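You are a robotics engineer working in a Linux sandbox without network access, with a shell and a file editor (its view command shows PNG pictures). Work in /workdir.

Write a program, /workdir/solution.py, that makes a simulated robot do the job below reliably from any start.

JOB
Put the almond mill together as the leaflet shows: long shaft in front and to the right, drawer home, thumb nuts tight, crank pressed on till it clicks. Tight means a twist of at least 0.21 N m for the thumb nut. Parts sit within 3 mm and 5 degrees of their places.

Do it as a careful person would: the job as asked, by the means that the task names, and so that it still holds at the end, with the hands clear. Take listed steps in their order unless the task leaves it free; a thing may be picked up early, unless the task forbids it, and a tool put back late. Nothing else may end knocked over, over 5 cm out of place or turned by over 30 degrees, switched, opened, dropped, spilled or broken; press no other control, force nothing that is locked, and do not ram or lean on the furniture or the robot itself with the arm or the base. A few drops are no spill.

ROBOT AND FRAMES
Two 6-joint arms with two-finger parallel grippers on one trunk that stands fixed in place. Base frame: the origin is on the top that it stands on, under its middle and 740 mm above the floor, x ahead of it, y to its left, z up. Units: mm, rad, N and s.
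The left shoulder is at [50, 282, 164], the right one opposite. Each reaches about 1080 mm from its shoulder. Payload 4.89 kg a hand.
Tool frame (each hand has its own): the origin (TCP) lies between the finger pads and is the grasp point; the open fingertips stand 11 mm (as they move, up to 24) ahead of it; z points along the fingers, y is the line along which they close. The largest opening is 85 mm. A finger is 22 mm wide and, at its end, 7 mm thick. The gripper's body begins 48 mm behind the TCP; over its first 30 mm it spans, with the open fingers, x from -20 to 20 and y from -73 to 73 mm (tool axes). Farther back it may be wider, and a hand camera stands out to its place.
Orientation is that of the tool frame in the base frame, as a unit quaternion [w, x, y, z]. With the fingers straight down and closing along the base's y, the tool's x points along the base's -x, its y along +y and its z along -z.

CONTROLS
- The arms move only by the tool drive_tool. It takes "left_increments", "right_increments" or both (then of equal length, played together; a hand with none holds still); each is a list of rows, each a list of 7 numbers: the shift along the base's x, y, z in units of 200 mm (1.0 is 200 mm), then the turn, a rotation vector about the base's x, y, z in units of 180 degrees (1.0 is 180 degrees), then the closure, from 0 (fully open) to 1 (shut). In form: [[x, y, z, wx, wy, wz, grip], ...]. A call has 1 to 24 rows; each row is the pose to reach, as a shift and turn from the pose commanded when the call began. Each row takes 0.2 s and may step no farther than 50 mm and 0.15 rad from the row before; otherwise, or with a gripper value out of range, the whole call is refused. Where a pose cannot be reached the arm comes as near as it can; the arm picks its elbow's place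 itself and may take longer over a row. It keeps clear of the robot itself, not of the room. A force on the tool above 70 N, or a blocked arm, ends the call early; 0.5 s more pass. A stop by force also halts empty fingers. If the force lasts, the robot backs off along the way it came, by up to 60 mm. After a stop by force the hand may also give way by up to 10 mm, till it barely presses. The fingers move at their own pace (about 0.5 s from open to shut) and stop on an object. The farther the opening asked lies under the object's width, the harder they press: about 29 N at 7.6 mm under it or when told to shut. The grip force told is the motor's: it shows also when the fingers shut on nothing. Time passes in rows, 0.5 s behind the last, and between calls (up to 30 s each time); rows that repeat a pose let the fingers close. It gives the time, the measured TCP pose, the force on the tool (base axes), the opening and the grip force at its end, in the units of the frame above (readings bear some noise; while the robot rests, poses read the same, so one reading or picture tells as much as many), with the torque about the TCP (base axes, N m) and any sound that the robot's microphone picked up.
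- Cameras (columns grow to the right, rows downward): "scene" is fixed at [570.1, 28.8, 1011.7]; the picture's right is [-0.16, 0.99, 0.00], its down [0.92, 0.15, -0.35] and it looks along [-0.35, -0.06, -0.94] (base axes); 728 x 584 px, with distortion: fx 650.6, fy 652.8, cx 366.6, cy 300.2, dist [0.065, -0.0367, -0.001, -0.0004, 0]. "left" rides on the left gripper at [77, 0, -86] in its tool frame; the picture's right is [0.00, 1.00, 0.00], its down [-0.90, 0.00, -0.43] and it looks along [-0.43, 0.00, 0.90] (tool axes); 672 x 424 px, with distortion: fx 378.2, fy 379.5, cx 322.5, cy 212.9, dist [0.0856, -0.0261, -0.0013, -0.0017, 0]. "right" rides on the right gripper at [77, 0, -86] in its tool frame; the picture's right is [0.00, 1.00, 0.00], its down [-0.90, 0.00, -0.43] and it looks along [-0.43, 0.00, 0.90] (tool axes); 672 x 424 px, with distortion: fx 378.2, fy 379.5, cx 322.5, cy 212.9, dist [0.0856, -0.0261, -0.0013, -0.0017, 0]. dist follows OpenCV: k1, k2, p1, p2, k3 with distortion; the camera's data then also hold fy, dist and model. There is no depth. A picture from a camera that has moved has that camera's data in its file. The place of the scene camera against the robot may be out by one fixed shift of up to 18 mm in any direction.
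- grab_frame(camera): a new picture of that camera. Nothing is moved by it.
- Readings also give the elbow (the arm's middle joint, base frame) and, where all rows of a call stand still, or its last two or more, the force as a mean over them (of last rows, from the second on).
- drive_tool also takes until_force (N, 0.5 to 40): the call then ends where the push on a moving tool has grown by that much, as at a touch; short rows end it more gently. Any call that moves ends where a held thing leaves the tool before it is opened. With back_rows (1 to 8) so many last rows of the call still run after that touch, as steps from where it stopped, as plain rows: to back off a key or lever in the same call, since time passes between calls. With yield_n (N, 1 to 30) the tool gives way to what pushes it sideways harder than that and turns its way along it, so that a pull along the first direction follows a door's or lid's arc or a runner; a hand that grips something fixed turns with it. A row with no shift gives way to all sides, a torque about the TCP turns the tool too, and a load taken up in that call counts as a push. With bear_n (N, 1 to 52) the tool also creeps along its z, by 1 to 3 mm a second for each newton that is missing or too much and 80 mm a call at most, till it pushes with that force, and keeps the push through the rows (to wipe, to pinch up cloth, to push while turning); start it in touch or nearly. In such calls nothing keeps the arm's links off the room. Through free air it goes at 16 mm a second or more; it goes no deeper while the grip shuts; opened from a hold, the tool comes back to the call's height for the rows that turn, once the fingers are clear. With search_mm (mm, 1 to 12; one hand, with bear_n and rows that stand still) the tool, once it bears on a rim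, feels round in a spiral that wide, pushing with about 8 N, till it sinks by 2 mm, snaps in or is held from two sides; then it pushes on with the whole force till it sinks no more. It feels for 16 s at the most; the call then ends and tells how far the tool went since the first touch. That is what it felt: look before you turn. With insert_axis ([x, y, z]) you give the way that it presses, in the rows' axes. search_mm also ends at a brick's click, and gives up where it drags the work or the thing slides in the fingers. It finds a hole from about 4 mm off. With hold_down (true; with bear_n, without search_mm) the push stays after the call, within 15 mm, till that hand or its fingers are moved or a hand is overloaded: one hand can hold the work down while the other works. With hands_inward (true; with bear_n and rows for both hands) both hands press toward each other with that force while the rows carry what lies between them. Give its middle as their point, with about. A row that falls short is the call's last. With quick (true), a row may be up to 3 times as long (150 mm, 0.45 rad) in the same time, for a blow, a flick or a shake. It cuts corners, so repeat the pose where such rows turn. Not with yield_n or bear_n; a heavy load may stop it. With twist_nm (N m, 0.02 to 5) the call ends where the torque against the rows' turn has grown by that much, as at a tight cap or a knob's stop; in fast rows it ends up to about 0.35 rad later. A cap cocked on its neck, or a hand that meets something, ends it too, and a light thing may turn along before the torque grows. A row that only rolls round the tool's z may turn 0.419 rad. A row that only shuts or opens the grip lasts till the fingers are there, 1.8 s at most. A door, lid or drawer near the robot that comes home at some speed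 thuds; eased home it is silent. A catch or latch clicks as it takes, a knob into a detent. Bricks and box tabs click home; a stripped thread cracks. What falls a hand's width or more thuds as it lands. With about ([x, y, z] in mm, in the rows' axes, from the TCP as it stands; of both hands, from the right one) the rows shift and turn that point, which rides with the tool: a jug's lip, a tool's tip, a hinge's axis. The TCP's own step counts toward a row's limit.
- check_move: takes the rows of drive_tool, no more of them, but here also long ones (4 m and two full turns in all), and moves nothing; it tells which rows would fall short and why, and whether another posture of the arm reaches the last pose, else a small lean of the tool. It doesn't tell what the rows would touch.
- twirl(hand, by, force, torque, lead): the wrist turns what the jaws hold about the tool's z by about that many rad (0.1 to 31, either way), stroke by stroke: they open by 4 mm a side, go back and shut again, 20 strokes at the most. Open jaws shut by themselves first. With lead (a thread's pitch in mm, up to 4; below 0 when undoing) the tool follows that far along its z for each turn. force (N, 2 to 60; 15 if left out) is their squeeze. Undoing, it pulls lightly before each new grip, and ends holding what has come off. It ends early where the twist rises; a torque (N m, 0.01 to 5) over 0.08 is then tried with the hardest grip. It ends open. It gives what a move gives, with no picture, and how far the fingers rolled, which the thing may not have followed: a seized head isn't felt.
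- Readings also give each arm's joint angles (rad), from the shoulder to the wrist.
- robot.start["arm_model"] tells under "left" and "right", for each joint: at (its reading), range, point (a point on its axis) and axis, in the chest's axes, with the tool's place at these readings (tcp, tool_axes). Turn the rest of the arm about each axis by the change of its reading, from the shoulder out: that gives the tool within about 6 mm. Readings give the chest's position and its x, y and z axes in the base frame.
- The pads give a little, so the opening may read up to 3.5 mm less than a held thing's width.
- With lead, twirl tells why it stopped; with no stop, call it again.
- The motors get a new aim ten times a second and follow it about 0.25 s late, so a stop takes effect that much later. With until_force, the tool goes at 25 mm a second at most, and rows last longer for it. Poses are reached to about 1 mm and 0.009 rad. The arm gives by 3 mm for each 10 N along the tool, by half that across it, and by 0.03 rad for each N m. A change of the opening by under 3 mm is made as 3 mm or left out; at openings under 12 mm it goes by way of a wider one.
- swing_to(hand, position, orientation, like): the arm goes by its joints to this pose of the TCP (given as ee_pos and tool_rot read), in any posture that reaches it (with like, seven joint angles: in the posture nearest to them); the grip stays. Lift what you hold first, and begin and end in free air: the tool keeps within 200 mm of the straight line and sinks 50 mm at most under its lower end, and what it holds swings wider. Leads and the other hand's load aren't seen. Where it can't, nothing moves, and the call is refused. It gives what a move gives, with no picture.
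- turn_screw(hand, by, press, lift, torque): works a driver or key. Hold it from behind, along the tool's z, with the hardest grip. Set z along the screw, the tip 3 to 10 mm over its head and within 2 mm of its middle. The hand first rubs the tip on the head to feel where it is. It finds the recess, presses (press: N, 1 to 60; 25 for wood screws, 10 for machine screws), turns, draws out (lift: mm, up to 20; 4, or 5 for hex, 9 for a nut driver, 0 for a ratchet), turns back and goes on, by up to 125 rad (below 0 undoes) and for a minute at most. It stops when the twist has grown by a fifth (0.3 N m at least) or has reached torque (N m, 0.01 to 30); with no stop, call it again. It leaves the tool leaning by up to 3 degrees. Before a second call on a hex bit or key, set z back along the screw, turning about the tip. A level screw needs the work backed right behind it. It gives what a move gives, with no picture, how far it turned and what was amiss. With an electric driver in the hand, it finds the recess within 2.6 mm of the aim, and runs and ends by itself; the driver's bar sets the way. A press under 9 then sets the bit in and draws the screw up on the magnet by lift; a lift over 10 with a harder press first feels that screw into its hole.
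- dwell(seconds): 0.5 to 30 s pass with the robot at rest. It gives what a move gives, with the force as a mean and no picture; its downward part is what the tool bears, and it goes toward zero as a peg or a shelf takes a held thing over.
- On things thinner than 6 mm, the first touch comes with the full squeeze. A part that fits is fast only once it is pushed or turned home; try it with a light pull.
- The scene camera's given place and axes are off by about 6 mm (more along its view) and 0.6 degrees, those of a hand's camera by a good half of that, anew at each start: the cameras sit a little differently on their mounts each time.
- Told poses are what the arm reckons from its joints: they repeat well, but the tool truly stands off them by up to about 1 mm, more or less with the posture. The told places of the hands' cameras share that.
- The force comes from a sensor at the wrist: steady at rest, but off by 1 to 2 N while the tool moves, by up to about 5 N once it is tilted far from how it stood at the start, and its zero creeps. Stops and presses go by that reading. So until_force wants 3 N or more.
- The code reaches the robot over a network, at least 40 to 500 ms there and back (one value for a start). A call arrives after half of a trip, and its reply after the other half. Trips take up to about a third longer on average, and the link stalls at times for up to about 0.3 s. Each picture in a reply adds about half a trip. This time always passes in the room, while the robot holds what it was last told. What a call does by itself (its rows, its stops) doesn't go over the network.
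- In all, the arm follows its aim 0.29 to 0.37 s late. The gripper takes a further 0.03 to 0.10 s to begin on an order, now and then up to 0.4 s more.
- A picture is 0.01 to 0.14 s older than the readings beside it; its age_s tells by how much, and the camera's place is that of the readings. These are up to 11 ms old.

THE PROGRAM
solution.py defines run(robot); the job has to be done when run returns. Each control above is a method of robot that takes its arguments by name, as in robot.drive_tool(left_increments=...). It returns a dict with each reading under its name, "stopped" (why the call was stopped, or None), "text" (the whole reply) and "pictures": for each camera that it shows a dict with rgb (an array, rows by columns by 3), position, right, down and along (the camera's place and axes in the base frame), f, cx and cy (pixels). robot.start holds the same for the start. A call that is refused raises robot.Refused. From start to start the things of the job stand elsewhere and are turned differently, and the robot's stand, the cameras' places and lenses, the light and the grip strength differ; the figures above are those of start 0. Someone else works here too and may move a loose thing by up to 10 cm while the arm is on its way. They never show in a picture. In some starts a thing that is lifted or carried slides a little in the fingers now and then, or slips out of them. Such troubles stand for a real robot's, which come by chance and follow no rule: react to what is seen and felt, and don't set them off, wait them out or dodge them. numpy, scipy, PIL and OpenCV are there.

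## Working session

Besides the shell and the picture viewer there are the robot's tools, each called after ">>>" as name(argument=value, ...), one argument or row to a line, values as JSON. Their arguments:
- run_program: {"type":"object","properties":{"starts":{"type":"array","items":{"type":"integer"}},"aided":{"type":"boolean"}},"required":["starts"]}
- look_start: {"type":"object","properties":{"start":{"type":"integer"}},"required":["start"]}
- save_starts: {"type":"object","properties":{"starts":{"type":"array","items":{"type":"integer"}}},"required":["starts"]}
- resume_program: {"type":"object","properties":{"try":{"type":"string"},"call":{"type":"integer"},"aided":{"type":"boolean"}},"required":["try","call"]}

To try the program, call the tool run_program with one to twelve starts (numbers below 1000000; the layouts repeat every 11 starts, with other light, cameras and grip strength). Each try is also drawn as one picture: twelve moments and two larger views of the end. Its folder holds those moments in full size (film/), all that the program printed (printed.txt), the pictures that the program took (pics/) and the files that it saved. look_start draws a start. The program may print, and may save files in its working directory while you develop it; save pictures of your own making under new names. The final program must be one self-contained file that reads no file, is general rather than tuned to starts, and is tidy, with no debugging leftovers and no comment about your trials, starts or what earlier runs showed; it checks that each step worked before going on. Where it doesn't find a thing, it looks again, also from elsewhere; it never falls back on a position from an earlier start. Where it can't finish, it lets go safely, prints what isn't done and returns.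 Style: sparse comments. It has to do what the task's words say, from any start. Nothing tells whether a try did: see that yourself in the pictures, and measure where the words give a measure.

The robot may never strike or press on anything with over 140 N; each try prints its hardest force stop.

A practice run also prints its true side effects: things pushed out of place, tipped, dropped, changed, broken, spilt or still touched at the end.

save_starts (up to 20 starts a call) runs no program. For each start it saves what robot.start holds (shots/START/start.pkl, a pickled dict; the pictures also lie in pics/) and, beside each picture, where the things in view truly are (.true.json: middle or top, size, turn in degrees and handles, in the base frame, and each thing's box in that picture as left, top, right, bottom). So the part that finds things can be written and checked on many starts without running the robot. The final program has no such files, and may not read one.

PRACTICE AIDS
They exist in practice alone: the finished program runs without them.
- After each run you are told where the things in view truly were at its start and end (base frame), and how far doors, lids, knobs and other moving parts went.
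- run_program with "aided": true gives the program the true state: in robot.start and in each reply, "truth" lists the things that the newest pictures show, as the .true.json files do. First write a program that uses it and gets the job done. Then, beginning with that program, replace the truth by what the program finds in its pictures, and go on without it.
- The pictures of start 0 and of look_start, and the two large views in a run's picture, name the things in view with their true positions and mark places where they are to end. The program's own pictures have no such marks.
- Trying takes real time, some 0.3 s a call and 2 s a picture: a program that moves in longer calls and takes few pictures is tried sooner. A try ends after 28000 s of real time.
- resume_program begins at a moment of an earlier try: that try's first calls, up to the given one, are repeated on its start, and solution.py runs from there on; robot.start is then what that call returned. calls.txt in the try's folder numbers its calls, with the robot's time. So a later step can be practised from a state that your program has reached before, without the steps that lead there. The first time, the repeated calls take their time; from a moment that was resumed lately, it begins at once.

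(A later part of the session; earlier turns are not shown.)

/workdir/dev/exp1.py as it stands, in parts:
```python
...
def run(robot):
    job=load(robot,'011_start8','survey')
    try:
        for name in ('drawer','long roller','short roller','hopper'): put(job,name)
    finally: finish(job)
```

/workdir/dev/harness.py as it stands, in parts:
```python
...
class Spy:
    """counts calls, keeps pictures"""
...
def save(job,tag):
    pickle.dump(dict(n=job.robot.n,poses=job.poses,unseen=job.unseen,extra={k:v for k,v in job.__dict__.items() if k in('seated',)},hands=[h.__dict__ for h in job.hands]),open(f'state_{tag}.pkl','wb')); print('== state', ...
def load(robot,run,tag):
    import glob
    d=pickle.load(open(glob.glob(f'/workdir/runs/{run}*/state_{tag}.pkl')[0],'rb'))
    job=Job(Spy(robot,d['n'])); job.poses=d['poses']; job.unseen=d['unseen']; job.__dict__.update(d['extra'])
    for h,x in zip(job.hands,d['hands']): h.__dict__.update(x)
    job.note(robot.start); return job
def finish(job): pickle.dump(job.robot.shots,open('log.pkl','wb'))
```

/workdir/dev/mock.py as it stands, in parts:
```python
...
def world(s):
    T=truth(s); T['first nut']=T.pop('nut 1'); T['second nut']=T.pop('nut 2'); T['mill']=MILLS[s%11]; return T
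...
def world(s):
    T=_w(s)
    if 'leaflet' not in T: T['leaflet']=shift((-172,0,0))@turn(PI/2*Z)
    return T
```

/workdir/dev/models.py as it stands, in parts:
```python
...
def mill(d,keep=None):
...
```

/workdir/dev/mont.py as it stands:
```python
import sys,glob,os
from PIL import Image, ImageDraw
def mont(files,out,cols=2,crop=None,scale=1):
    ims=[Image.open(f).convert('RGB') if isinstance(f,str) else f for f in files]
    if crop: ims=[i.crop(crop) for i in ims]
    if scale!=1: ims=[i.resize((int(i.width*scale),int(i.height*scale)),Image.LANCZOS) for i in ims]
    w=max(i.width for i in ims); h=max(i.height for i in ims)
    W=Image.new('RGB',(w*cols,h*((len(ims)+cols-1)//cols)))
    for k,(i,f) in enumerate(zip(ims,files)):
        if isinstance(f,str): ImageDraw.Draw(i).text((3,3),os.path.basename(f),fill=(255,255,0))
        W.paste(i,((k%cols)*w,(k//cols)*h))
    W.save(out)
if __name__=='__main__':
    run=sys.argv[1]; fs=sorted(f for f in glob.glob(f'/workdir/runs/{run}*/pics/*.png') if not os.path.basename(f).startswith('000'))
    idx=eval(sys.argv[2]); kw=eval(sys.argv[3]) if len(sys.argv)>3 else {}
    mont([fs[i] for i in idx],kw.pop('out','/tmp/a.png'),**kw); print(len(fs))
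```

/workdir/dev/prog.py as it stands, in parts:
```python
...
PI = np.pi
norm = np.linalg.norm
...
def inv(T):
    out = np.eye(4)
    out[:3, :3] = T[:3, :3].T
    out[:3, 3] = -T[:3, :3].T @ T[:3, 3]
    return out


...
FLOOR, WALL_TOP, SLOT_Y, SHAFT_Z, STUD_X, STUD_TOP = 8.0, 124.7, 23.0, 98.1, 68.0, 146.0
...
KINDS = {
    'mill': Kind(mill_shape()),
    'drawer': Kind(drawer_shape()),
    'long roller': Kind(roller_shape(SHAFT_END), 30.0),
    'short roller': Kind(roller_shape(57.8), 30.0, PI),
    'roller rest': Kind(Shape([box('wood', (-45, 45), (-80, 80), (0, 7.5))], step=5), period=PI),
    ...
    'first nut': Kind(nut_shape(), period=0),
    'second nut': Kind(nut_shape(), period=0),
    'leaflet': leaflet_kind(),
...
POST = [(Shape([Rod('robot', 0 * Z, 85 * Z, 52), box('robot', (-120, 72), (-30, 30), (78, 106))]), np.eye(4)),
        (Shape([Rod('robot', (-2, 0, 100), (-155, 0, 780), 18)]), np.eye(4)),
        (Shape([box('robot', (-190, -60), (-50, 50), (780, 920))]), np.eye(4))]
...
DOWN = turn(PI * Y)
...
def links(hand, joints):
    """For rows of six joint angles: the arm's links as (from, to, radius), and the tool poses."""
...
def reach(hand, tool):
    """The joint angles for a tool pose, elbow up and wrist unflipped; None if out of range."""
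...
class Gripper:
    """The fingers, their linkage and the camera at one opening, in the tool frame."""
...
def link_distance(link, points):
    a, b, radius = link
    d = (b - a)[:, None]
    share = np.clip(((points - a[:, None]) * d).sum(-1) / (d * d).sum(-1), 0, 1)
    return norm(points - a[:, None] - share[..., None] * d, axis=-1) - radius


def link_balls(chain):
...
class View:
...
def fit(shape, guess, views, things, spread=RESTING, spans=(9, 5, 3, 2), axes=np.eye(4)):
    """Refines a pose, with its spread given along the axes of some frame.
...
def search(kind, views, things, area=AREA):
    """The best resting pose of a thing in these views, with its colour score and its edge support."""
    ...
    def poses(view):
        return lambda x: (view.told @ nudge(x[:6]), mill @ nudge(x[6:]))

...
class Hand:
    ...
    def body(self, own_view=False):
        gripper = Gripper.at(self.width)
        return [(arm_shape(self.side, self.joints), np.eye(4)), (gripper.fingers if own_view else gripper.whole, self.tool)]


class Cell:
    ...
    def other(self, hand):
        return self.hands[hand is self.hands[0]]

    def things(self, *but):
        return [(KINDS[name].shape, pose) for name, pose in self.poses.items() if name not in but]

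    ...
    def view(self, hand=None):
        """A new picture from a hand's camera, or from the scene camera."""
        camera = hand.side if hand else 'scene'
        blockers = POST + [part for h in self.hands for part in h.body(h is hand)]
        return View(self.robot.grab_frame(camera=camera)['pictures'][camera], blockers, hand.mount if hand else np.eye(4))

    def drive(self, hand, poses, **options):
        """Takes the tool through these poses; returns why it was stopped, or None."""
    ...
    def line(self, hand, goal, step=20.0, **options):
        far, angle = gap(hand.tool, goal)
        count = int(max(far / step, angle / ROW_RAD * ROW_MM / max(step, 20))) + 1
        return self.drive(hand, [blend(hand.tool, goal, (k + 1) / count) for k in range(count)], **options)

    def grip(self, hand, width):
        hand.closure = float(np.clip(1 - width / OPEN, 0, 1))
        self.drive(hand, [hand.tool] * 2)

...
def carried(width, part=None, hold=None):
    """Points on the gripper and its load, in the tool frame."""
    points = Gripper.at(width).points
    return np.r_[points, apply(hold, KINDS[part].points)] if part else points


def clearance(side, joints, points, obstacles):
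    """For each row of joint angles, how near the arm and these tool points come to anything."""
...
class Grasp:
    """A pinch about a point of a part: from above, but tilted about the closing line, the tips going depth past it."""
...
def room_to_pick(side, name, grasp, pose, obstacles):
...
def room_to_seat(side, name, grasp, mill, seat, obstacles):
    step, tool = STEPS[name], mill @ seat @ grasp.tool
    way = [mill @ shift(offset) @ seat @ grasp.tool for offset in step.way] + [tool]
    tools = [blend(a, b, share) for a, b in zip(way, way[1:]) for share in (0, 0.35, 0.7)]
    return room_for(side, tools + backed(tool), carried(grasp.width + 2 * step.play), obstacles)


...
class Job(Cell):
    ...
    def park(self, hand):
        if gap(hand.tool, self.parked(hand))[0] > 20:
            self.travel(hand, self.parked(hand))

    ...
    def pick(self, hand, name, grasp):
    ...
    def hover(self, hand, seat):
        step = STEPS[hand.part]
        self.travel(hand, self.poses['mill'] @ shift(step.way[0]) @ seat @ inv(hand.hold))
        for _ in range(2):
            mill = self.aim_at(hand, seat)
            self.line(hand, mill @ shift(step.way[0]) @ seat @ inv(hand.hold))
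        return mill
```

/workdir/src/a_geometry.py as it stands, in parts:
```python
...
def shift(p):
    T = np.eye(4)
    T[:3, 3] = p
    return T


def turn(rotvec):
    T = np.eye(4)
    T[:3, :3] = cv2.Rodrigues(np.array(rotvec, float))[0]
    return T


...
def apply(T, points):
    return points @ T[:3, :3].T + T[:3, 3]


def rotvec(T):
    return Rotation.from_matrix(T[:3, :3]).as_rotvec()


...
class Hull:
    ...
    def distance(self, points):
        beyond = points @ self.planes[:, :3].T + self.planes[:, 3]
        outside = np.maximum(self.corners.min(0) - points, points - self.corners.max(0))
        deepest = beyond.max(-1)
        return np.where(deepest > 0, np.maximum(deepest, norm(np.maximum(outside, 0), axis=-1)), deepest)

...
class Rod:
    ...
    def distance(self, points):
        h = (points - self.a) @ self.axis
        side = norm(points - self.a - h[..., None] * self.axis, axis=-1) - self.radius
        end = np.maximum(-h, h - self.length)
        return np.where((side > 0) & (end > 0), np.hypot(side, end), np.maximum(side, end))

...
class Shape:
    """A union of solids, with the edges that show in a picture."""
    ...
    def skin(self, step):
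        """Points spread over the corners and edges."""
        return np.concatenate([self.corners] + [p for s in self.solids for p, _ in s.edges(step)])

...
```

```bash
cd /workdir; ls -l --time-style=full-iso runs/012_start8/printed.txt runs/012_start8/pics/034_right.png runs/014_start8/ | awk '{print $7,$9}'; cat > /tmp/r.py <<'E'
import sys; sys.path.insert(0,'/workdir/dev')
from mock import *
np.set_printoptions(precision=1,suppress=True,linewidth=200)
for lay in (8,0,4):
  W=world(lay); mill=W['mill']
  for n in STEPS:
    if n not in('crank','lid'): W[n]=mill@STEPS[n].seats[0 if 'roller' not in n else 3]
  obs=[(KINDS[n].shape,p) for n,p in W.items() if n!='crank']+POST
  STEPS['crank'].play=4
  for side in INWARD:
    for t in (0,10,20,30,40):
      for s in (1,-1):
        tt=np.radians(t); g=Grasp((2.5-11*(1/np.cos(tt)-1)-6.5*np.tan(tt))*X,s*Y,s*tt,18,4)
        if t==20 and side=='left' and lay==8: print(g.tool[:3,2])
        print(lay,side,t,s,round(room_to_pick(side,'crank',g,W['crank'],obs),1),np.array([room_to_seat(side,'crank',g,mill,shift((88,-SLOT_Y,SHAFT_Z))@turn(a*X),obs) for a in np.radians(np.arange(-90,91,22.5))]))
E
OMP_NUM_THREADS=1 python3 /tmp/r.py
```

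```text
00:00:00.000000000 runs/012_start8/pics/034_right.png
02:09:46.656683726 runs/012_start8/printed.txt
 
 
 
00:00:00.000000000 calls.txt
02:20:04.840877627 film
00:00:00.000000000 film.png
02:19:33.593840344 log.pkl
02:19:33.548831793 pics
02:19:31.780877627 printed.txt
02:15:26.241456343 solution.py
8 left 0 1 2.1 [-102.8  -21.5   -4.4   -1.5   -5.    -1.3  -58.1  -63.    -inf]
8 left 0 -1 2.1 [-102.8  -21.5   -4.4   -1.5   -5.    -1.3   -inf   -inf   -inf]
8 left 10 1 2.5 [-82.9 -29.3  -3.9  -0.7  -4.3   0.4 -44.5 -44.3  -inf]
8 left 10 -1 2.5 [-82.9 -29.3  -3.9  -0.7  -4.3   0.4  -inf -44.3  -inf]
[-0.3  0.  -0.9]
8 left 20 1 2.5 [-75.8 -27.8   0.7   0.8   0.3   0.4  -0.2   2.1  -5.3]
[-0.3  0.  -0.9]
8 left 20 -1 2.5 [-75.8 -27.8   0.7   0.8   0.3  -inf  -0.2   2.1   2.6]
8 left 30 1 -18.4 [-67.  -17.2   2.7   3.8   2.9  -0.8  -0.7   1.6  -5.6]
8 left 30 -1 -18.4 [-67.  -17.2   2.7   3.8   2.9  -inf  -0.7   1.6  -5.6]
8 left 40 1 -59.9 [-35.    0.2   2.9   4.    3.1  -1.8  -0.6   0.2 -25.2]
8 left 40 -1 -59.9 [-35.    0.2   2.9   4.    3.1  -inf  -0.6   0.2 -25.2]
8 right 0 1 -inf [-102.8  -16.2   -4.4   -1.5   -5.   -15.4   -1.    -inf   -inf]
8 right 0 -1 -inf [-102.8  -16.2   -4.4   -1.5   -5.   -15.4   -1.   -21.8   -inf]
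8 right 10 1 -inf [-57.1 -13.8  -3.9  -0.7 -13.4 -57.8   0.1  -2.1  -inf]
8 right 10 -1 -inf [-57.1 -13.8  -3.9  -0.7 -13.4 -57.8   0.1 -23.9  -inf]
8 right 20 1 -inf [-20.8   0.8   0.7   0.8 -17.  -86.3  -inf  -7.3  -inf]
8 right 20 -1 -inf [-20.8   0.8   0.7   0.8 -17.  -86.3  -inf -18.5  -inf]
8 right 30 1 -inf [  1.    1.6   2.7   3.8 -52.1  -inf  -inf  -inf -70.9]
8 right 30 -1 -inf [  1.    1.6   2.7   3.8 -52.1  -inf  -inf  -inf -70.9]
8 right 40 1 -inf [ -0.    0.2   2.9   4.  -82.4  -inf  -inf  -inf -73.9]
8 right 40 -1 -inf [ -0.    0.2   2.9   4.  -82.4  -inf  -inf  -inf -73.9]
0 left 0 1 2.1 [ -inf  -inf  -inf -82.  -40.2  -1.3  -1.    1.6  -6.6]
0 left 0 -1 2.1 [ -inf -20.7 -12.8 -82.  -40.2  -1.3  -1.    1.6  -6.6]
0 left 10 1 2.5 [  -inf   -inf   -inf -131.7  -53.3    0.4    0.1    1.7    2.9]
0 left 10 -1 2.5 [  -inf   -inf   -inf -131.7  -53.3    0.4    0.1    1.7    2.9]
0 left 20 1 2.5 [ -inf  -inf  -inf  -inf -92.3   0.4  -0.2   2.1   2.6]
0 left 20 -1 2.5 [ -inf  -inf  -inf  -inf -92.3   0.4  -0.2   2.1   2.6]
0 left 30 1 1.5 [  -inf   -inf   -inf   -inf -123.9   -1.7   -0.7    1.6    2.6]
0 left 30 -1 1.5 [  -inf   -inf   -inf   -inf -123.9   -1.7   -0.7    1.6    2.6]
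0 left 40 1 0.8 [-71.9  -inf  -inf  -inf  -inf -31.1  -0.6   0.2   2.6]
0 left 40 -1 -1.4 [-71.9  -inf  -inf  -inf  -inf -31.1  -0.6   0.2   2.6]
0 right 0 1 2.1 [ -inf -31.9 -55.9  -1.5  -5.   -1.3  -1.    1.6 -55.2]
0 right 0 -1 2.1 [ -inf  -inf  -inf  -1.5  -5.   -1.3  -1.    1.6 -55.2]
0 right 10 1 2.5 [ -inf  -8.4  -9.5  -0.7  -4.3   0.4   0.1  -4.4 -56.9]
0 right 10 -1 2.5 [ -inf  -8.4  -inf  -0.7  -4.3   0.4   0.1  -4.4 -56.9]
0 right 20 1 2.5 [ -2.6   0.8   0.7   0.8   0.3   0.4  -0.2  -2.  -48.7]
0 right 20 -1 2.5 [ -2.6   0.8   0.7  -inf   0.3   0.4  -0.2  -2.  -48.7]
0 right 30 1 1.5 [-26.    1.6   2.7   3.8   2.9  -0.8  -0.7   1.6 -30.9]
0 right 30 -1 1.5 [-26.    1.6   2.7  -inf   2.9  -0.8  -0.7   1.6 -30.9]
0 right 40 1 -inf [-49.7  -6.1   2.9   4.    3.1  -1.8  -0.6   0.2 -27.1]
0 right 40 -1 -inf [-49.7  -6.1   2.9  -inf   3.1  -1.8  -0.6   0.2 -27.1]
4 left 0 1 2.1 [-96.7 -43.8  -4.4  -1.5  -5.   -1.3 -59.6 -62.3  -inf]
4 left 0 -1 2.1 [-96.7 -43.8  -4.4  -1.5  -5.   -1.3  -inf -62.3  -inf]
4 left 10 1 2.5 [-97.4 -45.9  -3.9  -0.7  -4.3   0.4 -60.3 -24.3  -inf]
4 left 10 -1 2.5 [-97.4 -45.9  -3.9  -0.7  -4.3  -inf  -inf -24.3  -inf]
4 left 20 1 2.5 [-69.3 -41.5   0.7   0.8   0.3   0.4  -8.9   2.1 -16.1]
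4 left 20 -1 2.5 [-69.3 -41.5   0.7   0.8   0.3  -inf  -8.9   2.1 -16.1]
4 left 30 1 1.5 [-68.2 -24.8   2.7   3.8   2.9  -0.8  -0.7   1.6  -0.9]
4 left 30 -1 1.5 [-68.2 -24.8   2.7   3.8   2.9  -inf  -0.7   1.6   1.3]
4 left 40 1 -23.0 [-69.8 -29.2   2.9   4.    3.1  -1.8  -0.6   0.2 -22.2]
4 left 40 -1 -23.0 [-69.8 -29.2   2.9   4.    3.1  -inf  -0.6   0.2 -22.2]
4 right 0 1 -inf [-96.7 -43.8  -4.4  -1.5 -13.1 -23.3  -inf -15.3  -inf]
4 right 0 -1 -inf [-96.7 -43.8  -4.4  -1.5 -13.1 -23.3  -1.   -0.   -inf]
4 right 10 1 -inf [-97.4 -45.9  -3.9  -0.7 -47.4 -72.9   0.1  -inf  -inf]
4 right 10 -1 -inf [-97.4 -45.9  -3.9  -0.7 -47.4 -72.9   0.1 -22.2  -inf]
4 right 20 1 -inf [ -60.8  -41.5    0.7    0.8  -61.3 -114.7   -0.2   -5.3   -inf]
4 right 20 -1 -inf [ -60.8  -41.5    0.7    0.8  -61.3 -114.7   -0.2  -24.2   -inf]
4 right 30 1 -inf [-27.8  -6.4   2.7   3.2 -93.4  -inf  -inf -21.1  -inf]
4 right 30 -1 -inf [-27.8  -6.4   2.7   3.2 -93.4  -inf  -inf -19.3  -inf]
4 right 40 1 -inf [ -0.    0.2   2.9 -21.9  -inf  -inf  -inf  -inf -75.3]
4 right 40 -1 -inf [ -0.    0.2   2.9 -21.9  -inf  -inf  -inf  -inf -75.3]
```

```bash
cd /workdir; cat > solution.py <<'E'
import sys; sys.path.insert(0,'/workdir/dev')
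from harness import *
def run(robot):
    job=load(robot,'013_start8','touch'); job.robot.n=134
    try:
        hand=job.hands[0]; mill,seat=job.seated['mill'],job.seated['seat']; hand.part=None; job.poses['second nut']=mill@seat
        hand.closure=0.5
        job.line(hand,shift(60*Z)@hand.tool)
        tt=np.radians(20); grasp=Grasp((2.5-11*(1/np.cos(tt)-1)-6.5*np.tan(tt))*X,Y,tt,18,4); seat=shift((88,-SLOT_Y,SHAFT_Z))@turn(-0.39*X)
        job.pick(hand,'crank',grasp)
        mill=job.hover(hand,seat)
        v=job.view(hand)
        R,e=fit(KINDS['long roller'].shape,job.poses['long roller'],[v],job.things('long roller'),(1.5,1,.3,1e-4,.003,.006),(4,3,2),mill); print('roller',(inv(mill)@R)[:3,3],e)
        job.seated=dict(mill=mill,seat=seat); save(job,'crankhover')
        at=lambda o: mill@shift(o)@seat@inv(hand.hold)
        def rep(t): print(t,(inv(mill)@hand.tool@hand.hold)[:3,3],'F',mill[:3,:3].T@hand.force,'T',mill[:3,:3].T@hand.torque,'w',hand.width,job.reply['text'].split('1.215]')[-1][:200].replace('\n',' '))
        job.line(hand,at(18*X),2,until_force=6); rep('near'); job.view(hand)
        for k in range(24):
            job.drive(hand,[shift(-1.5*mill[:3,0])@hand.tool]); rep(k)
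            if k%4==3: job.view(hand)
            if norm(hand.force)>32: break
        job.view(hand); job.view()
    finally: finish(job)
E
```

```text
(no output)
```

>>> resume_program(
  try="014_start8",
  call=134,
)

```text
start 8: the program crashed; ended at 452 s after 3 calls; force stops 0; side effects: none; picture: runs/016_start8/film.png
truly, at the start (base frame, mm): flour drawer middle [110.0, 135.0, 21.0], turned -79.0 degrees; short shaft roller middle [332.0, -192.0, 30.0], turned -2.0 degrees; long shaft roller middle [247.0, -210.0, 30.0], turned 13.0 degrees; mill hopper middle [274.0, 242.0, 28.0], turned 84.0 degrees; hopper lid middle [100.0, 297.0, 17.0], turned 31.0 degrees; thumb nut middle [147.0, -224.0, 9.0], turned -22.0 degrees; thumb nut middle [103.0, -103.0, 9.0], turned 102.0 degrees; mill crank middle [140.0, -305.0, 9.0], turned -26.0 degrees; leaflet middle [515.0, 70.0, 133.0], turned -91.0 degrees; roller rest middle [290.0, -189.0, 7.0], turned -93.0 degrees
truly, at the end (base frame, mm): flour drawer middle [205.0, 9.0, 29.0], turned -90.0 degrees; short shaft roller middle [237.0, 10.0, 98.0], turned -1.0 degrees; long shaft roller middle [192.0, -13.0, 98.0], turned 1.0 degrees; mill hopper middle [215.0, 10.0, 153.0], turned -90.0 degrees; hopper lid middle [100.0, 297.0, 17.0], turned 31.0 degrees; thumb nut middle [147.0, -224.0, 9.0], turned -22.0 degrees; thumb nut middle [215.0, -58.0, 137.0], turned -81.0 degrees; mill crank middle [140.0, -305.0, 9.0], turned -26.0 degrees; roller rest middle [290.0, -189.0, 7.0], turned -93.0 degrees; round nozzle middle [175.0, -524.0, 22.0], turned -90.0 degrees; nozzle block middle [175.0, -560.0, 11.0], turned -90.0 degrees; gun barrel middle [280.0, -580.0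, 45.0], turned -90.0 degrees; star nozzle middle [175.0, -596.0, 22.0], turned -90.0 degrees; leaflet middle [515.0, 70.0, 133.0], turned -91.0 degrees; gun collar middle [55.0, -605.0, 12.0], turned -90.0 degrees
Traceback (most recent call last):
  File "solution.py", line 10, in run
    job.pick(hand,'crank',grasp)
    ~~~~~~~~^^^^^^^^^^^^^^^^^^^^
  File "/workdir/dev/prog.py", line 1105, in pick
    self.travel(hand, backed(self.poses[name] @ grasp.tool)[-1])
    ~~~~~~~~~~~^^^^^^^^^^^^^^^^^^^^^^^^^^^^^^^^^^^^^^^^^^^^^^^^^
  File "/workdir/dev/prog.py", line 895, in travel
    raise Failed(f'the {hand.side} arm was held up: {stopped}')
prog.Failed: the left arm was held up: None
```

```bash
cd /workdir; cat runs/016_start8/printed.txt | cut -c1-200; python3 dev/mont.py 016 '[0,2,4,5,7,-2]' "dict(cols=3)"
```

```text
Traceback (most recent call last):
  File "solution.py", line 10, in run
    job.pick(hand,'crank',grasp)
    ~~~~~~~~^^^^^^^^^^^^^^^^^^^^
  File "/workdir/dev/prog.py", line 1105, in pick
    self.travel(hand, backed(self.poses[name] @ grasp.tool)[-1])
    ~~~~~~~~~~~^^^^^^^^^^^^^^^^^^^^^^^^^^^^^^^^^^^^^^^^^^^^^^^^^
  File "/workdir/dev/prog.py", line 895, in travel
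    raise Failed(f'the {hand.side} arm was held up: {stopped}')
prog.Failed: the left arm was held up: NoneTraceback (most recent call last):
  File "/workdir/dev/mont.py", line 16, in <module>
    mont([fs[i] for i in idx],kw.pop('out','/tmp/a.png'),**kw); print(len(fs))
          ~~^^^
IndexError: list index out of range
```

View /tmp/a.png

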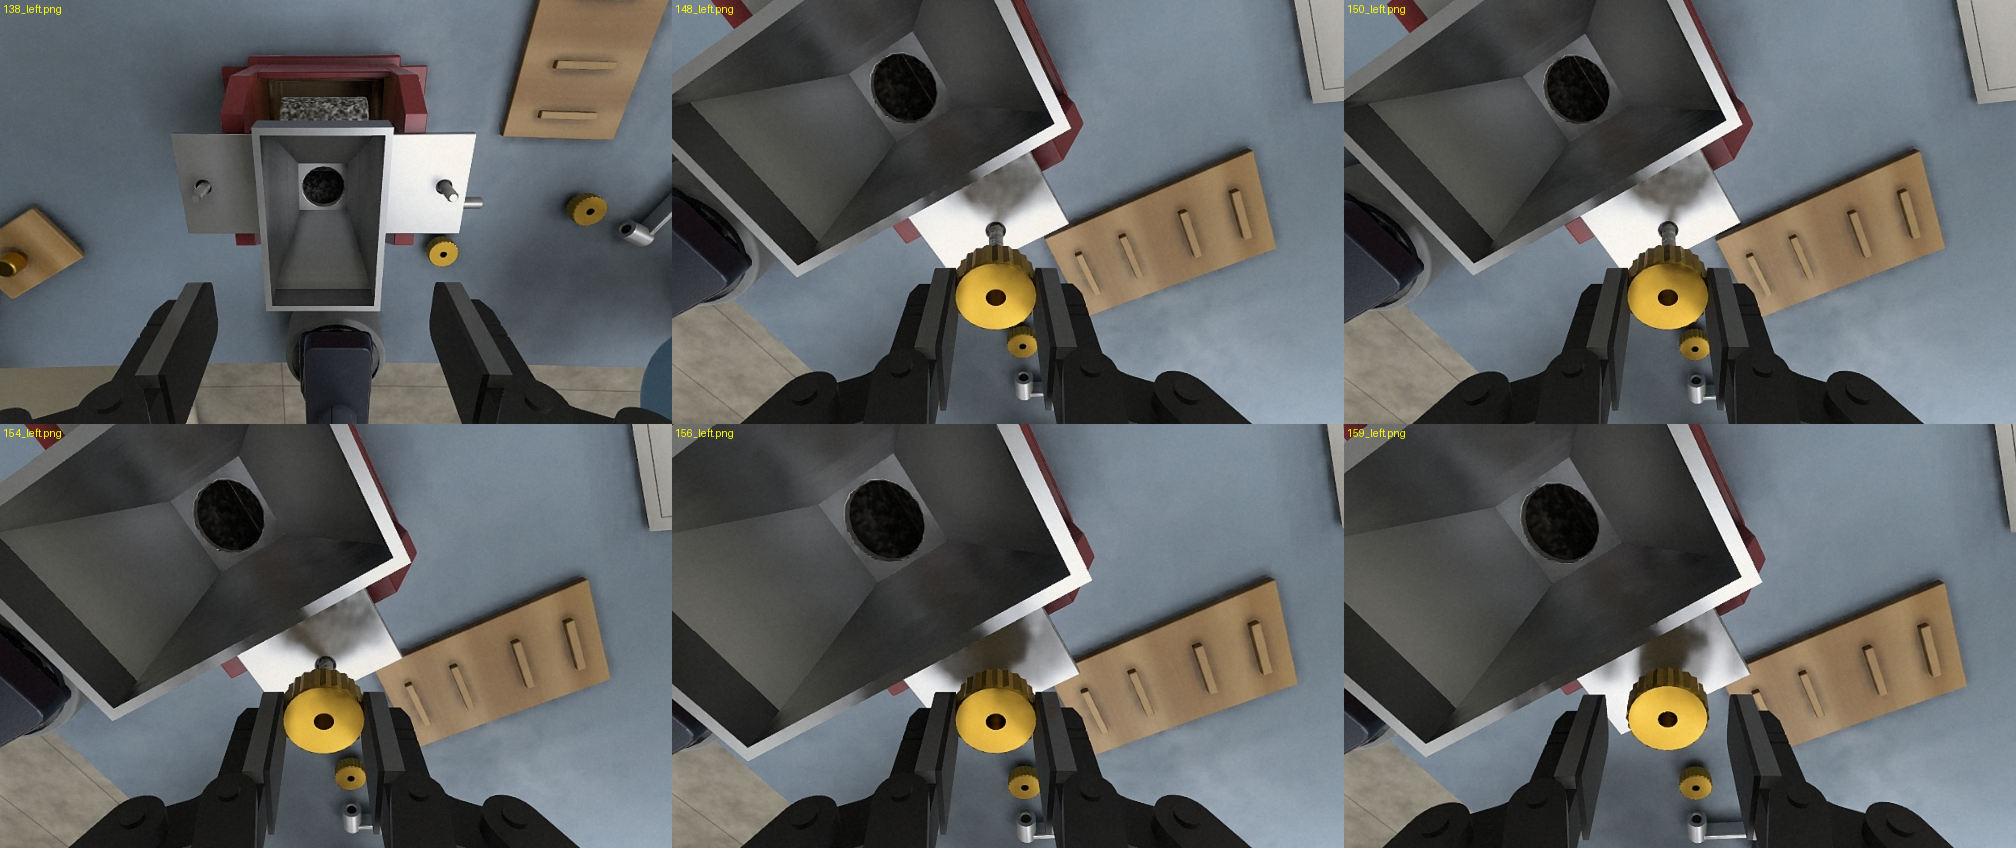

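```bash
cd /workdir; cp solution.py dev/exp_crank.py; cat > solution.py <<'E'
import sys; sys.path.insert(0,'/workdir/dev')
from harness import *
def run(robot):
    job=Job(Spy(robot)); job.unseen=[]
    for h in job.hands: job.park(h)
    rng=np.random.default_rng(1); out=[]
    for h in job.hands: job.grip(h,40)
    while len(out)<500:
        hand=job.hands[rng.integers(2)]
        p=np.array([rng.uniform(-30,220),rng.uniform(-330,330),rng.uniform(15,120)])
        T=shift(p)@turn(np.r_[rng.normal(size=2)*.4,0])@turn(rng.uniform(-PI,PI)*Z)@DOWN
        q=reach(hand.side,T); q1=reach(hand.side,shift((120,0,100))@T)
        if q is None or q1 is None: continue
        obs=POST+job.other(hand).body(); pts=carried(40)
        if clearance(hand.side,q,pts,obs)[0]>15: continue
        Q=np.r_[np.linspace(hand.joints,q1,9)[1:],np.linspace(q1,q,17)[1:]]
        if clearance(hand.side,Q[:9],pts,obs).min()<30: continue
        tools=links(hand.side,Q)[1]
        rows=[[*((P[:3,3]-hand.tool[:3,3])/200).tolist(),*(rotvec(P@inv(hand.tool))/PI).tolist(),hand.closure] for P in tools]
        try: t=robot.check_move(**{hand.side+'_increments':rows})['text']
        except robot.Refused as e: t='REF '+str(e)
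        out.append((hand.side,Q,t,job.other(hand).joints))
        if len(out)<4: print(t)
    pickle.dump(out,open('checks.pkl','wb'))
E
```

```text
(no output)
```

>>> run_program(
  starts=[8],
)

```text
start 8: the program ran to its end; ended at 133 s after 504 calls; force stops 0; side effects: none; picture: runs/017_start8/film.png
truly, at the start (base frame, mm): flour drawer middle [110.0, 135.0, 21.0], turned -79.0 degrees; short shaft roller middle [332.0, -192.0, 30.0], turned -2.0 degrees; long shaft roller middle [247.0, -210.0, 30.0], turned 13.0 degrees; mill hopper middle [274.0, 242.0, 28.0], turned 84.0 degrees; hopper lid middle [100.0, 297.0, 17.0], turned 31.0 degrees; thumb nut middle [147.0, -224.0, 9.0], turned -22.0 degrees; thumb nut middle [103.0, -103.0, 9.0], turned 102.0 degrees; mill crank middle [140.0, -305.0, 9.0], turned -26.0 degrees; leaflet middle [515.0, 70.0, 133.0], turned -91.0 degrees; roller rest middle [290.0, -189.0, 7.0], turned -93.0 degrees
truly, at the end (base frame, mm): flour drawer middle [110.0, 135.0, 21.0], turned -79.0 degrees; short shaft roller middle [332.0, -192.0, 30.0], turned -2.0 degrees; long shaft roller middle [247.0, -210.0, 30.0], turned 13.0 degrees; mill hopper middle [274.0, 242.0, 28.0], turned 84.0 degrees; hopper lid middle [100.0, 297.0, 17.0], turned 31.0 degrees; thumb nut middle [147.0, -224.0, 9.0], turned -22.0 degrees; thumb nut middle [103.0, -103.0, 9.0], turned 102.0 degrees; roller rest middle [290.0, -189.0, 7.0], turned -93.0 degrees; leaflet middle [515.0, 70.0, 133.0], turned -91.0 degrees; gun barrel middle [280.0, -580.0, 45.0], turned -90.0 degrees; round nozzle middle [175.0, -524.0, 22.0], turned -90.0 degrees; nozzle block middle [175.0, -560.0, 11.0], turned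 -90.0 degrees; star nozzle middle [175.0, -596.0, 22.0], turned -90.0 degrees
right hand would fall short: row 24 (row 24: the arm would meet the robot's body; short by 11.0 mm and 0.0 rad; no clear posture reaches the last pose from here)
left hand would fall short: row 19, 20, 21, 22, 23, 24 (row 19: the arm would meet the robot's body; short by 11.0 mm and 0.0 rad; no clear posture reaches the last pose from here)
every row is in reach
```

```bash
cd /workdir; cat > /tmp/k.py <<'E'
import sys; sys.path.insert(0,'/workdir/dev')
from data import *
import re,collections
np.set_printoptions(precision=0,suppress=True,linewidth=200)
D=pickle.load(open('/workdir/runs/017_start8/checks.pkl','rb'))
print(collections.Counter(re.sub(r'[\d.]+','N',t.split('(')[-1].split(';')[0]) for _,_,t,_ in D))
G=Gripper.at(40); groups={'fing':G.fingers.skin(6),'body':np.concatenate([Shape([s]).skin(8) for s in G.whole.solids[-5:-2]]),'cam':np.concatenate([Shape([s]).skin(8) for s in G.whole.solids[-2:]])}
def parts(side,q,oq):
    ch,T=links(side,q); och,_=links('left' if side=='right' else 'right',oq); out={}
    movers={k:(apply(T[0],p)[None],0) for k,p in groups.items()}
    for i in (3,5,6,7,8): movers[f'L{i}']=link_balls(ch[i:i+1])
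    for k,(p,r) in movers.items():
        for i,s in enumerate(POST[0][0].solids+POST[1][0].solids): out[k,f'post{i}']=(s.distance(p[0])-r).min()
        for i in range(6):
            out[k,f'oth{i}']=(link_distance(och[i],p)-r).min()
            if k[0]!='L' or (k in('L6','L7','L8') and i<4): out[k,f'own{i}']=(link_distance(ch[i],p)-r).min()
    return out
ok=collections.defaultdict(lambda:999); bad=[]
for side,Q,t,oq in D:
    m=re.search(r'\(row (\d+): ([^;]*); short by ([\d.]+)',t)
    if t.startswith('REF'): continue
    n=int(m.group(1))-1 if m else 24
    for q in Q[max(n-2,0):n]:
        for k,v in parts(side,q,oq).items(): ok[k]=min(ok[k],v)
    if m: bad.append((parts(side,Q[n],oq),m.group(2),float(m.group(3))))
print({f'{a}-{b}':round(v) for (a,b),v in ok.items() if v<60})
res=collections.defaultdict(list)
for p,why,short in bad:
    k=min(p,key=lambda k:p[k]); res[k,why[-12:]].append(round(p[k]+min(short,0)))
for k,v in sorted(res.items()): print(k,len(v),sorted(v)[::-1][:14])
E
OMP_NUM_THREADS=1 python3 /tmp/k.py
```

```text
Counter({'every row is in reach': 237, "row N: the arm would meet the robot's body": 137, 'N is at the shoulder)': 66, 'row N: the arm would meet the other arm': 60})
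{'fing-post0': -15, 'fing-post1': -14, 'fing-post2': 1, 'fing-own0': 43, 'fing-own1': 19, 'fing-oth2': 10, 'fing-own2': 18, 'fing-oth3': 36, 'fing-own3': 40, 'fing-own5': 41, 'body-post0': -1, 'body-post1': -14, 'body-post2': -3, 'body-own1': 51, 'body-oth2': 0, 'body-own2': 30, 'body-oth3': 20, 'body-own3': 50, 'body-own5': 37, 'cam-post0': -16, 'cam-post1': -14, 'cam-post2': -4, 'cam-own1': 42, 'cam-oth2': 5, 'cam-own2': 9, 'cam-oth3': 28, 'cam-own3': 32, 'cam-own5': 37, 'L6-post0': 19, 'L6-post1': 31, 'L6-post2': -5, 'L6-own1': 32, 'L6-own2': 40, 'L6-own3': 44, 'L7-post0': 19, 'L7-post1': 28, 'L7-post2': -6, 'L7-oth2': 25, 'L7-own2': 28, 'L7-oth3': 23, 'L7-own3': 34, 'L8-post0': 3, 'L8-post1': -29, 'L8-post2': -1, 'L8-oth2': 15, 'L8-own2': 43, 'L8-oth3': 18, 'L8-own3': 55}
(('L6', 'own1'), "robot's body") 2 [29, 23]
(('L6', 'post2'), "robot's body") 5 [-7, -8, -9, -9, -12]
(('L7', 'oth2'), 'he other arm') 1 [26]
(('L7', 'own2'), "robot's body") 2 [27, 25]
(('L7', 'post2'), 'he other arm') 2 [22, 1]
(('L7', 'post2'), 'he shoulder)') 1 [56]
(('L7', 'post2'), "robot's body") 23 [0, -2, -4, -5, -5, -6, -6, -6, -7, -7, -7, -8, -8, -8]
(('L8', 'oth2'), 'he other arm') 1 [7]
(('L8', 'oth3'), 'he other arm') 1 [12]
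(('L8', 'post1'), "robot's body") 6 [-11, -15, -16, -21, -22, -24]
(('L8', 'post2'), "robot's body") 3 [-1, -5, -7]
(('body', 'oth2'), 'he other arm') 12 [22, 18, 16, 15, 13, 12, 10, 7, 7, 4, -2, -5]
(('body', 'oth2'), 'he shoulder)') 1 [50]
(('body', 'oth3'), 'he other arm') 1 [15]
(('body', 'oth3'), 'he shoulder)') 1 [53]
(('body', 'own2'), "robot's body") 3 [27, 26, 24]
(('body', 'own5'), 'he shoulder)') 39 [162, 152, 137, 133, 129, 129, 126, 125, 125, 120, 118, 117, 117, 112]
(('body', 'post1'), 'he shoulder)') 1 [20]
(('body', 'post1'), "robot's body") 2 [-7, -13]
(('body', 'post2'), 'he shoulder)') 3 [57, 47, 12]
(('body', 'post2'), "robot's body") 1 [-11]
(('cam', 'oth2'), 'he other arm') 27 [25, 24, 21, 17, 14, 13, 12, 12, 11, 10, 9, 9, 8, 7]
(('cam', 'oth3'), 'he other arm') 1 [23]
(('cam', 'own2'), "robot's body") 8 [16, 12, 12, 11, 10, 8, 8, 8]
(('cam', 'post0'), "robot's body") 2 [-13, -21]
(('cam', 'post1'), 'he other arm') 1 [14]
(('cam', 'post1'), "robot's body") 4 [16, -8, -12, -12]
(('cam', 'post2'), "robot's body") 10 [-4, -7, -7, -7, -8, -9, -9, -10, -11, -12]
(('fing', 'oth2'), 'he other arm') 13 [17, 17, 17, 16, 15, 12, 10, 9, 7, 6, 4, 4, 4]
(('fing', 'oth2'), 'he shoulder)') 8 [145, 86, 84, 83, 82, 55, 37, 33]
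(('fing', 'own2'), 'he shoulder)') 1 [83]
(('fing', 'own2'), "robot's body") 11 [21, 20, 20, 19, 19, 19, 18, 16, 14, 12, 12]
(('fing', 'post0'), "robot's body") 17 [-2, -6, -9, -9, -10, -11, -12, -14, -14, -14, -15, -15, -16, -19]
(('fing', 'post1'), 'he shoulder)') 11 [120, 117, 116, 110, 108, 100, 98, 93, 83, 61, 55]
(('fing', 'post1'), "robot's body") 31 [0, -1, -5, -8, -9, -9, -10, -10, -11, -12, -12, -13, -13, -13]
(('fing', 'post2'), "robot's body") 7 [2, 1, -1, -2, -3, -6, -7]
```

```bash
cd /workdir; cat > /tmp/k2.py <<'E'
import sys; sys.path.insert(0,'/workdir/dev')
from data import *
import re,collections
np.set_printoptions(precision=2,suppress=True,linewidth=200)
D=pickle.load(open('/workdir/runs/017_start8/checks.pkl','rb')); c=0; okq=[]
for side,Q,t,oq in D:
    m=re.search(r'\(row (\d+): ',t); n=int(m.group(1))-1 if m else 24
    okq+=list(Q[:n])
    if 'shoulder' in t:
        c+=1
        if c<3: print(t)
        if c<14: print(side,n,Q[max(n-1,0)],Q[n],re.search(r'row \d+: ([^;]*;[^;]*)',t).group(1)[:110])
print(np.min(okq,0),np.max(okq,0))
s=pickle.load(open('/workdir/shots/8/start.pkl','rb')); print([j['range'] for j in s['arm_model']['left']['joints']] if 'joints' in s['arm_model']['left'] else s['arm_model']['left'])
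E
python3 /tmp/k2.py
```

```text
right hand would fall short: row 8, 9, 10, 11, 12, 13, 14, 15, 16, 17, 18, 19, 20, 21, 22, 23, 24 (row 8: joint 6 at its end (1 is at the shoulder); short by 16.0 mm and 1.012 rad; no clear posture reaches the last pose from here; it does with the tool turned by [-0.07, 0.244, 0.035] rad about the base axes)
right 7 [ 1.1  -0.02  1.95  2.11  1.63 -1.87] [ 1.27  0.05  1.94  2.2   1.64 -2.13] joint 6 at its end (1 is at the shoulder); short by 16.0 mm and 1.012 rad
right hand would fall short: row 7, 8, 9, 10, 11, 12, 13, 14, 15, 16, 17, 18, 19, 20, 21, 22, 23, 24 (row 7: joint 6 at its end (1 is at the shoulder); short by 11.0 mm and 0.628 rad; no clear posture reaches the last pose from here)
right 6 [ 0.6   0.24  1.58  1.53  1.04 -2.21] [ 0.71  0.38  1.51  1.55  0.95 -2.57] joint 6 at its end (1 is at the shoulder); short by 11.0 mm and 0.628 rad
right 7 [ 1.07  0.16  1.76  1.72  2.03 -1.79] [ 1.24  0.26  1.73  1.76  2.1  -2.04] joint 6 at its end (1 is at the shoulder); short by 15.0 mm and 1.012 rad
right 6 [ 0.89  0.07  1.82  1.81  1.7  -2.21] [ 1.06  0.18  1.79  1.87  1.72 -2.57] joint 6 at its end (1 is at the shoulder); short by 11.0 mm and 0.628 rad
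right 6 [ 0.9   0.03  2.09  2.5   1.81 -1.88] [ 1.06  0.13  2.11  2.68  1.85 -2.18] joint 6 at its end (1 is at the shoulder); short by 15.0 mm and 0.925 rad
right 7 [ 0.88 -0.17  2.23  1.72  2.13 -1.83] [ 1.02 -0.12  2.27  1.76  2.21 -2.08] joint 6 at its end (1 is at the shoulder); short by 7.0 mm and 0.925 rad
right 7 [ 0.89 -0.02  2.11  2.42  1.16 -1.92] [ 1.04  0.06  2.12  2.56  1.1  -2.18] joint 6 at its end (1 is at the shoulder); short by 14.0 mm and 0.873 rad
right 7 [ 1.09  0.29  1.66  2.35  1.78 -2.03] [ 1.26  0.42  1.61  2.48  1.81 -2.3 ] joint 6 at its end (1 is at the shoulder); short by 19.0 mm and 0.838 rad
left 6 [ 0.9   0.11  1.72  1.88  1.89 -1.9 ] [ 1.06  0.23  1.67  1.95  1.94 -2.21] joint 6 at its end (1 is at the shoulder); short by 16.0 mm and 0.925 rad
left 6 [ 0.9  -0.05  1.88  1.88  1.72 -2.24] [ 1.06  0.03  1.86  1.95  1.74 -2.6 ] joint 6 at its end (1 is at the shoulder); short by 9.0 mm and 0.576 rad
right 6 [ 0.79 -0.13  2.03  1.8   1.42 -2.12] [ 0.94 -0.05  2.03  1.86  1.4  -2.46] joint 6 at its end (1 is at the shoulder); short by 11.0 mm and 0.768 rad
right 7 [ 0.81  0.14  1.89  1.88  1.28 -2.21] [ 0.94  0.24  1.88  1.94  1.24 -2.51] joint 6 at its end (1 is at the shoulder); short by 11.0 mm and 0.733 rad
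right 7 [ 1.04 -0.02  2.18  2.64  1.57 -1.73] [ 1.2   0.06  2.2   2.81  1.57 -1.96] joint 6 at its end (1 is at the shoulder); short by 17.0 mm and 1.1 rad
[-0.4  -0.8   1.31  0.78  0.58 -2.77] [1.43 0.73 2.79 4.34 2.62 3.01]
{'at': [-0.1117, -0.14416, 0.0, 1.65457, 1.50988, 1.5708, -0.11153], 'range': [[-2.96706, 2.96706], [-1.65806, 1.95477], [0.0, 0.0], [0.03491, 2.86234], [-1.15192, 4.76475], [-2.96706, 2.96706], [-3.05433, 3.05433]], 'point': [[60.0, 420.0, 0.0], [75.4, 282.9, 0.0], [75.4, 282.9, 0.0], [0.1, 406.2, 420.6], [388.9, 449.9, 444.3], [403.1, 323.7, 444.3], [502.4, 334.8, 344.2]], 'axis': [[0.0, 0.0, -1.0], [-0.1115, 0.9938, 0.0], [0.0, 0.0, 0.0], [-0.1115, 0.9938, 0.0], [0.1115, -0.9938, 0.0], [0.9938, 0.1115, -0.0005], [0.0005, 0.0001, 1.0]], 'slides': [False, False, False, False, False, False, False], 'tcp': [502.3, 334.8, 202.2], 'tool_axes': [[-1.0, -0.0002, 0.0005], [-0.0002, 1.0, -0.0001], [-0.0005, -0.0001, -1.0]]}
```

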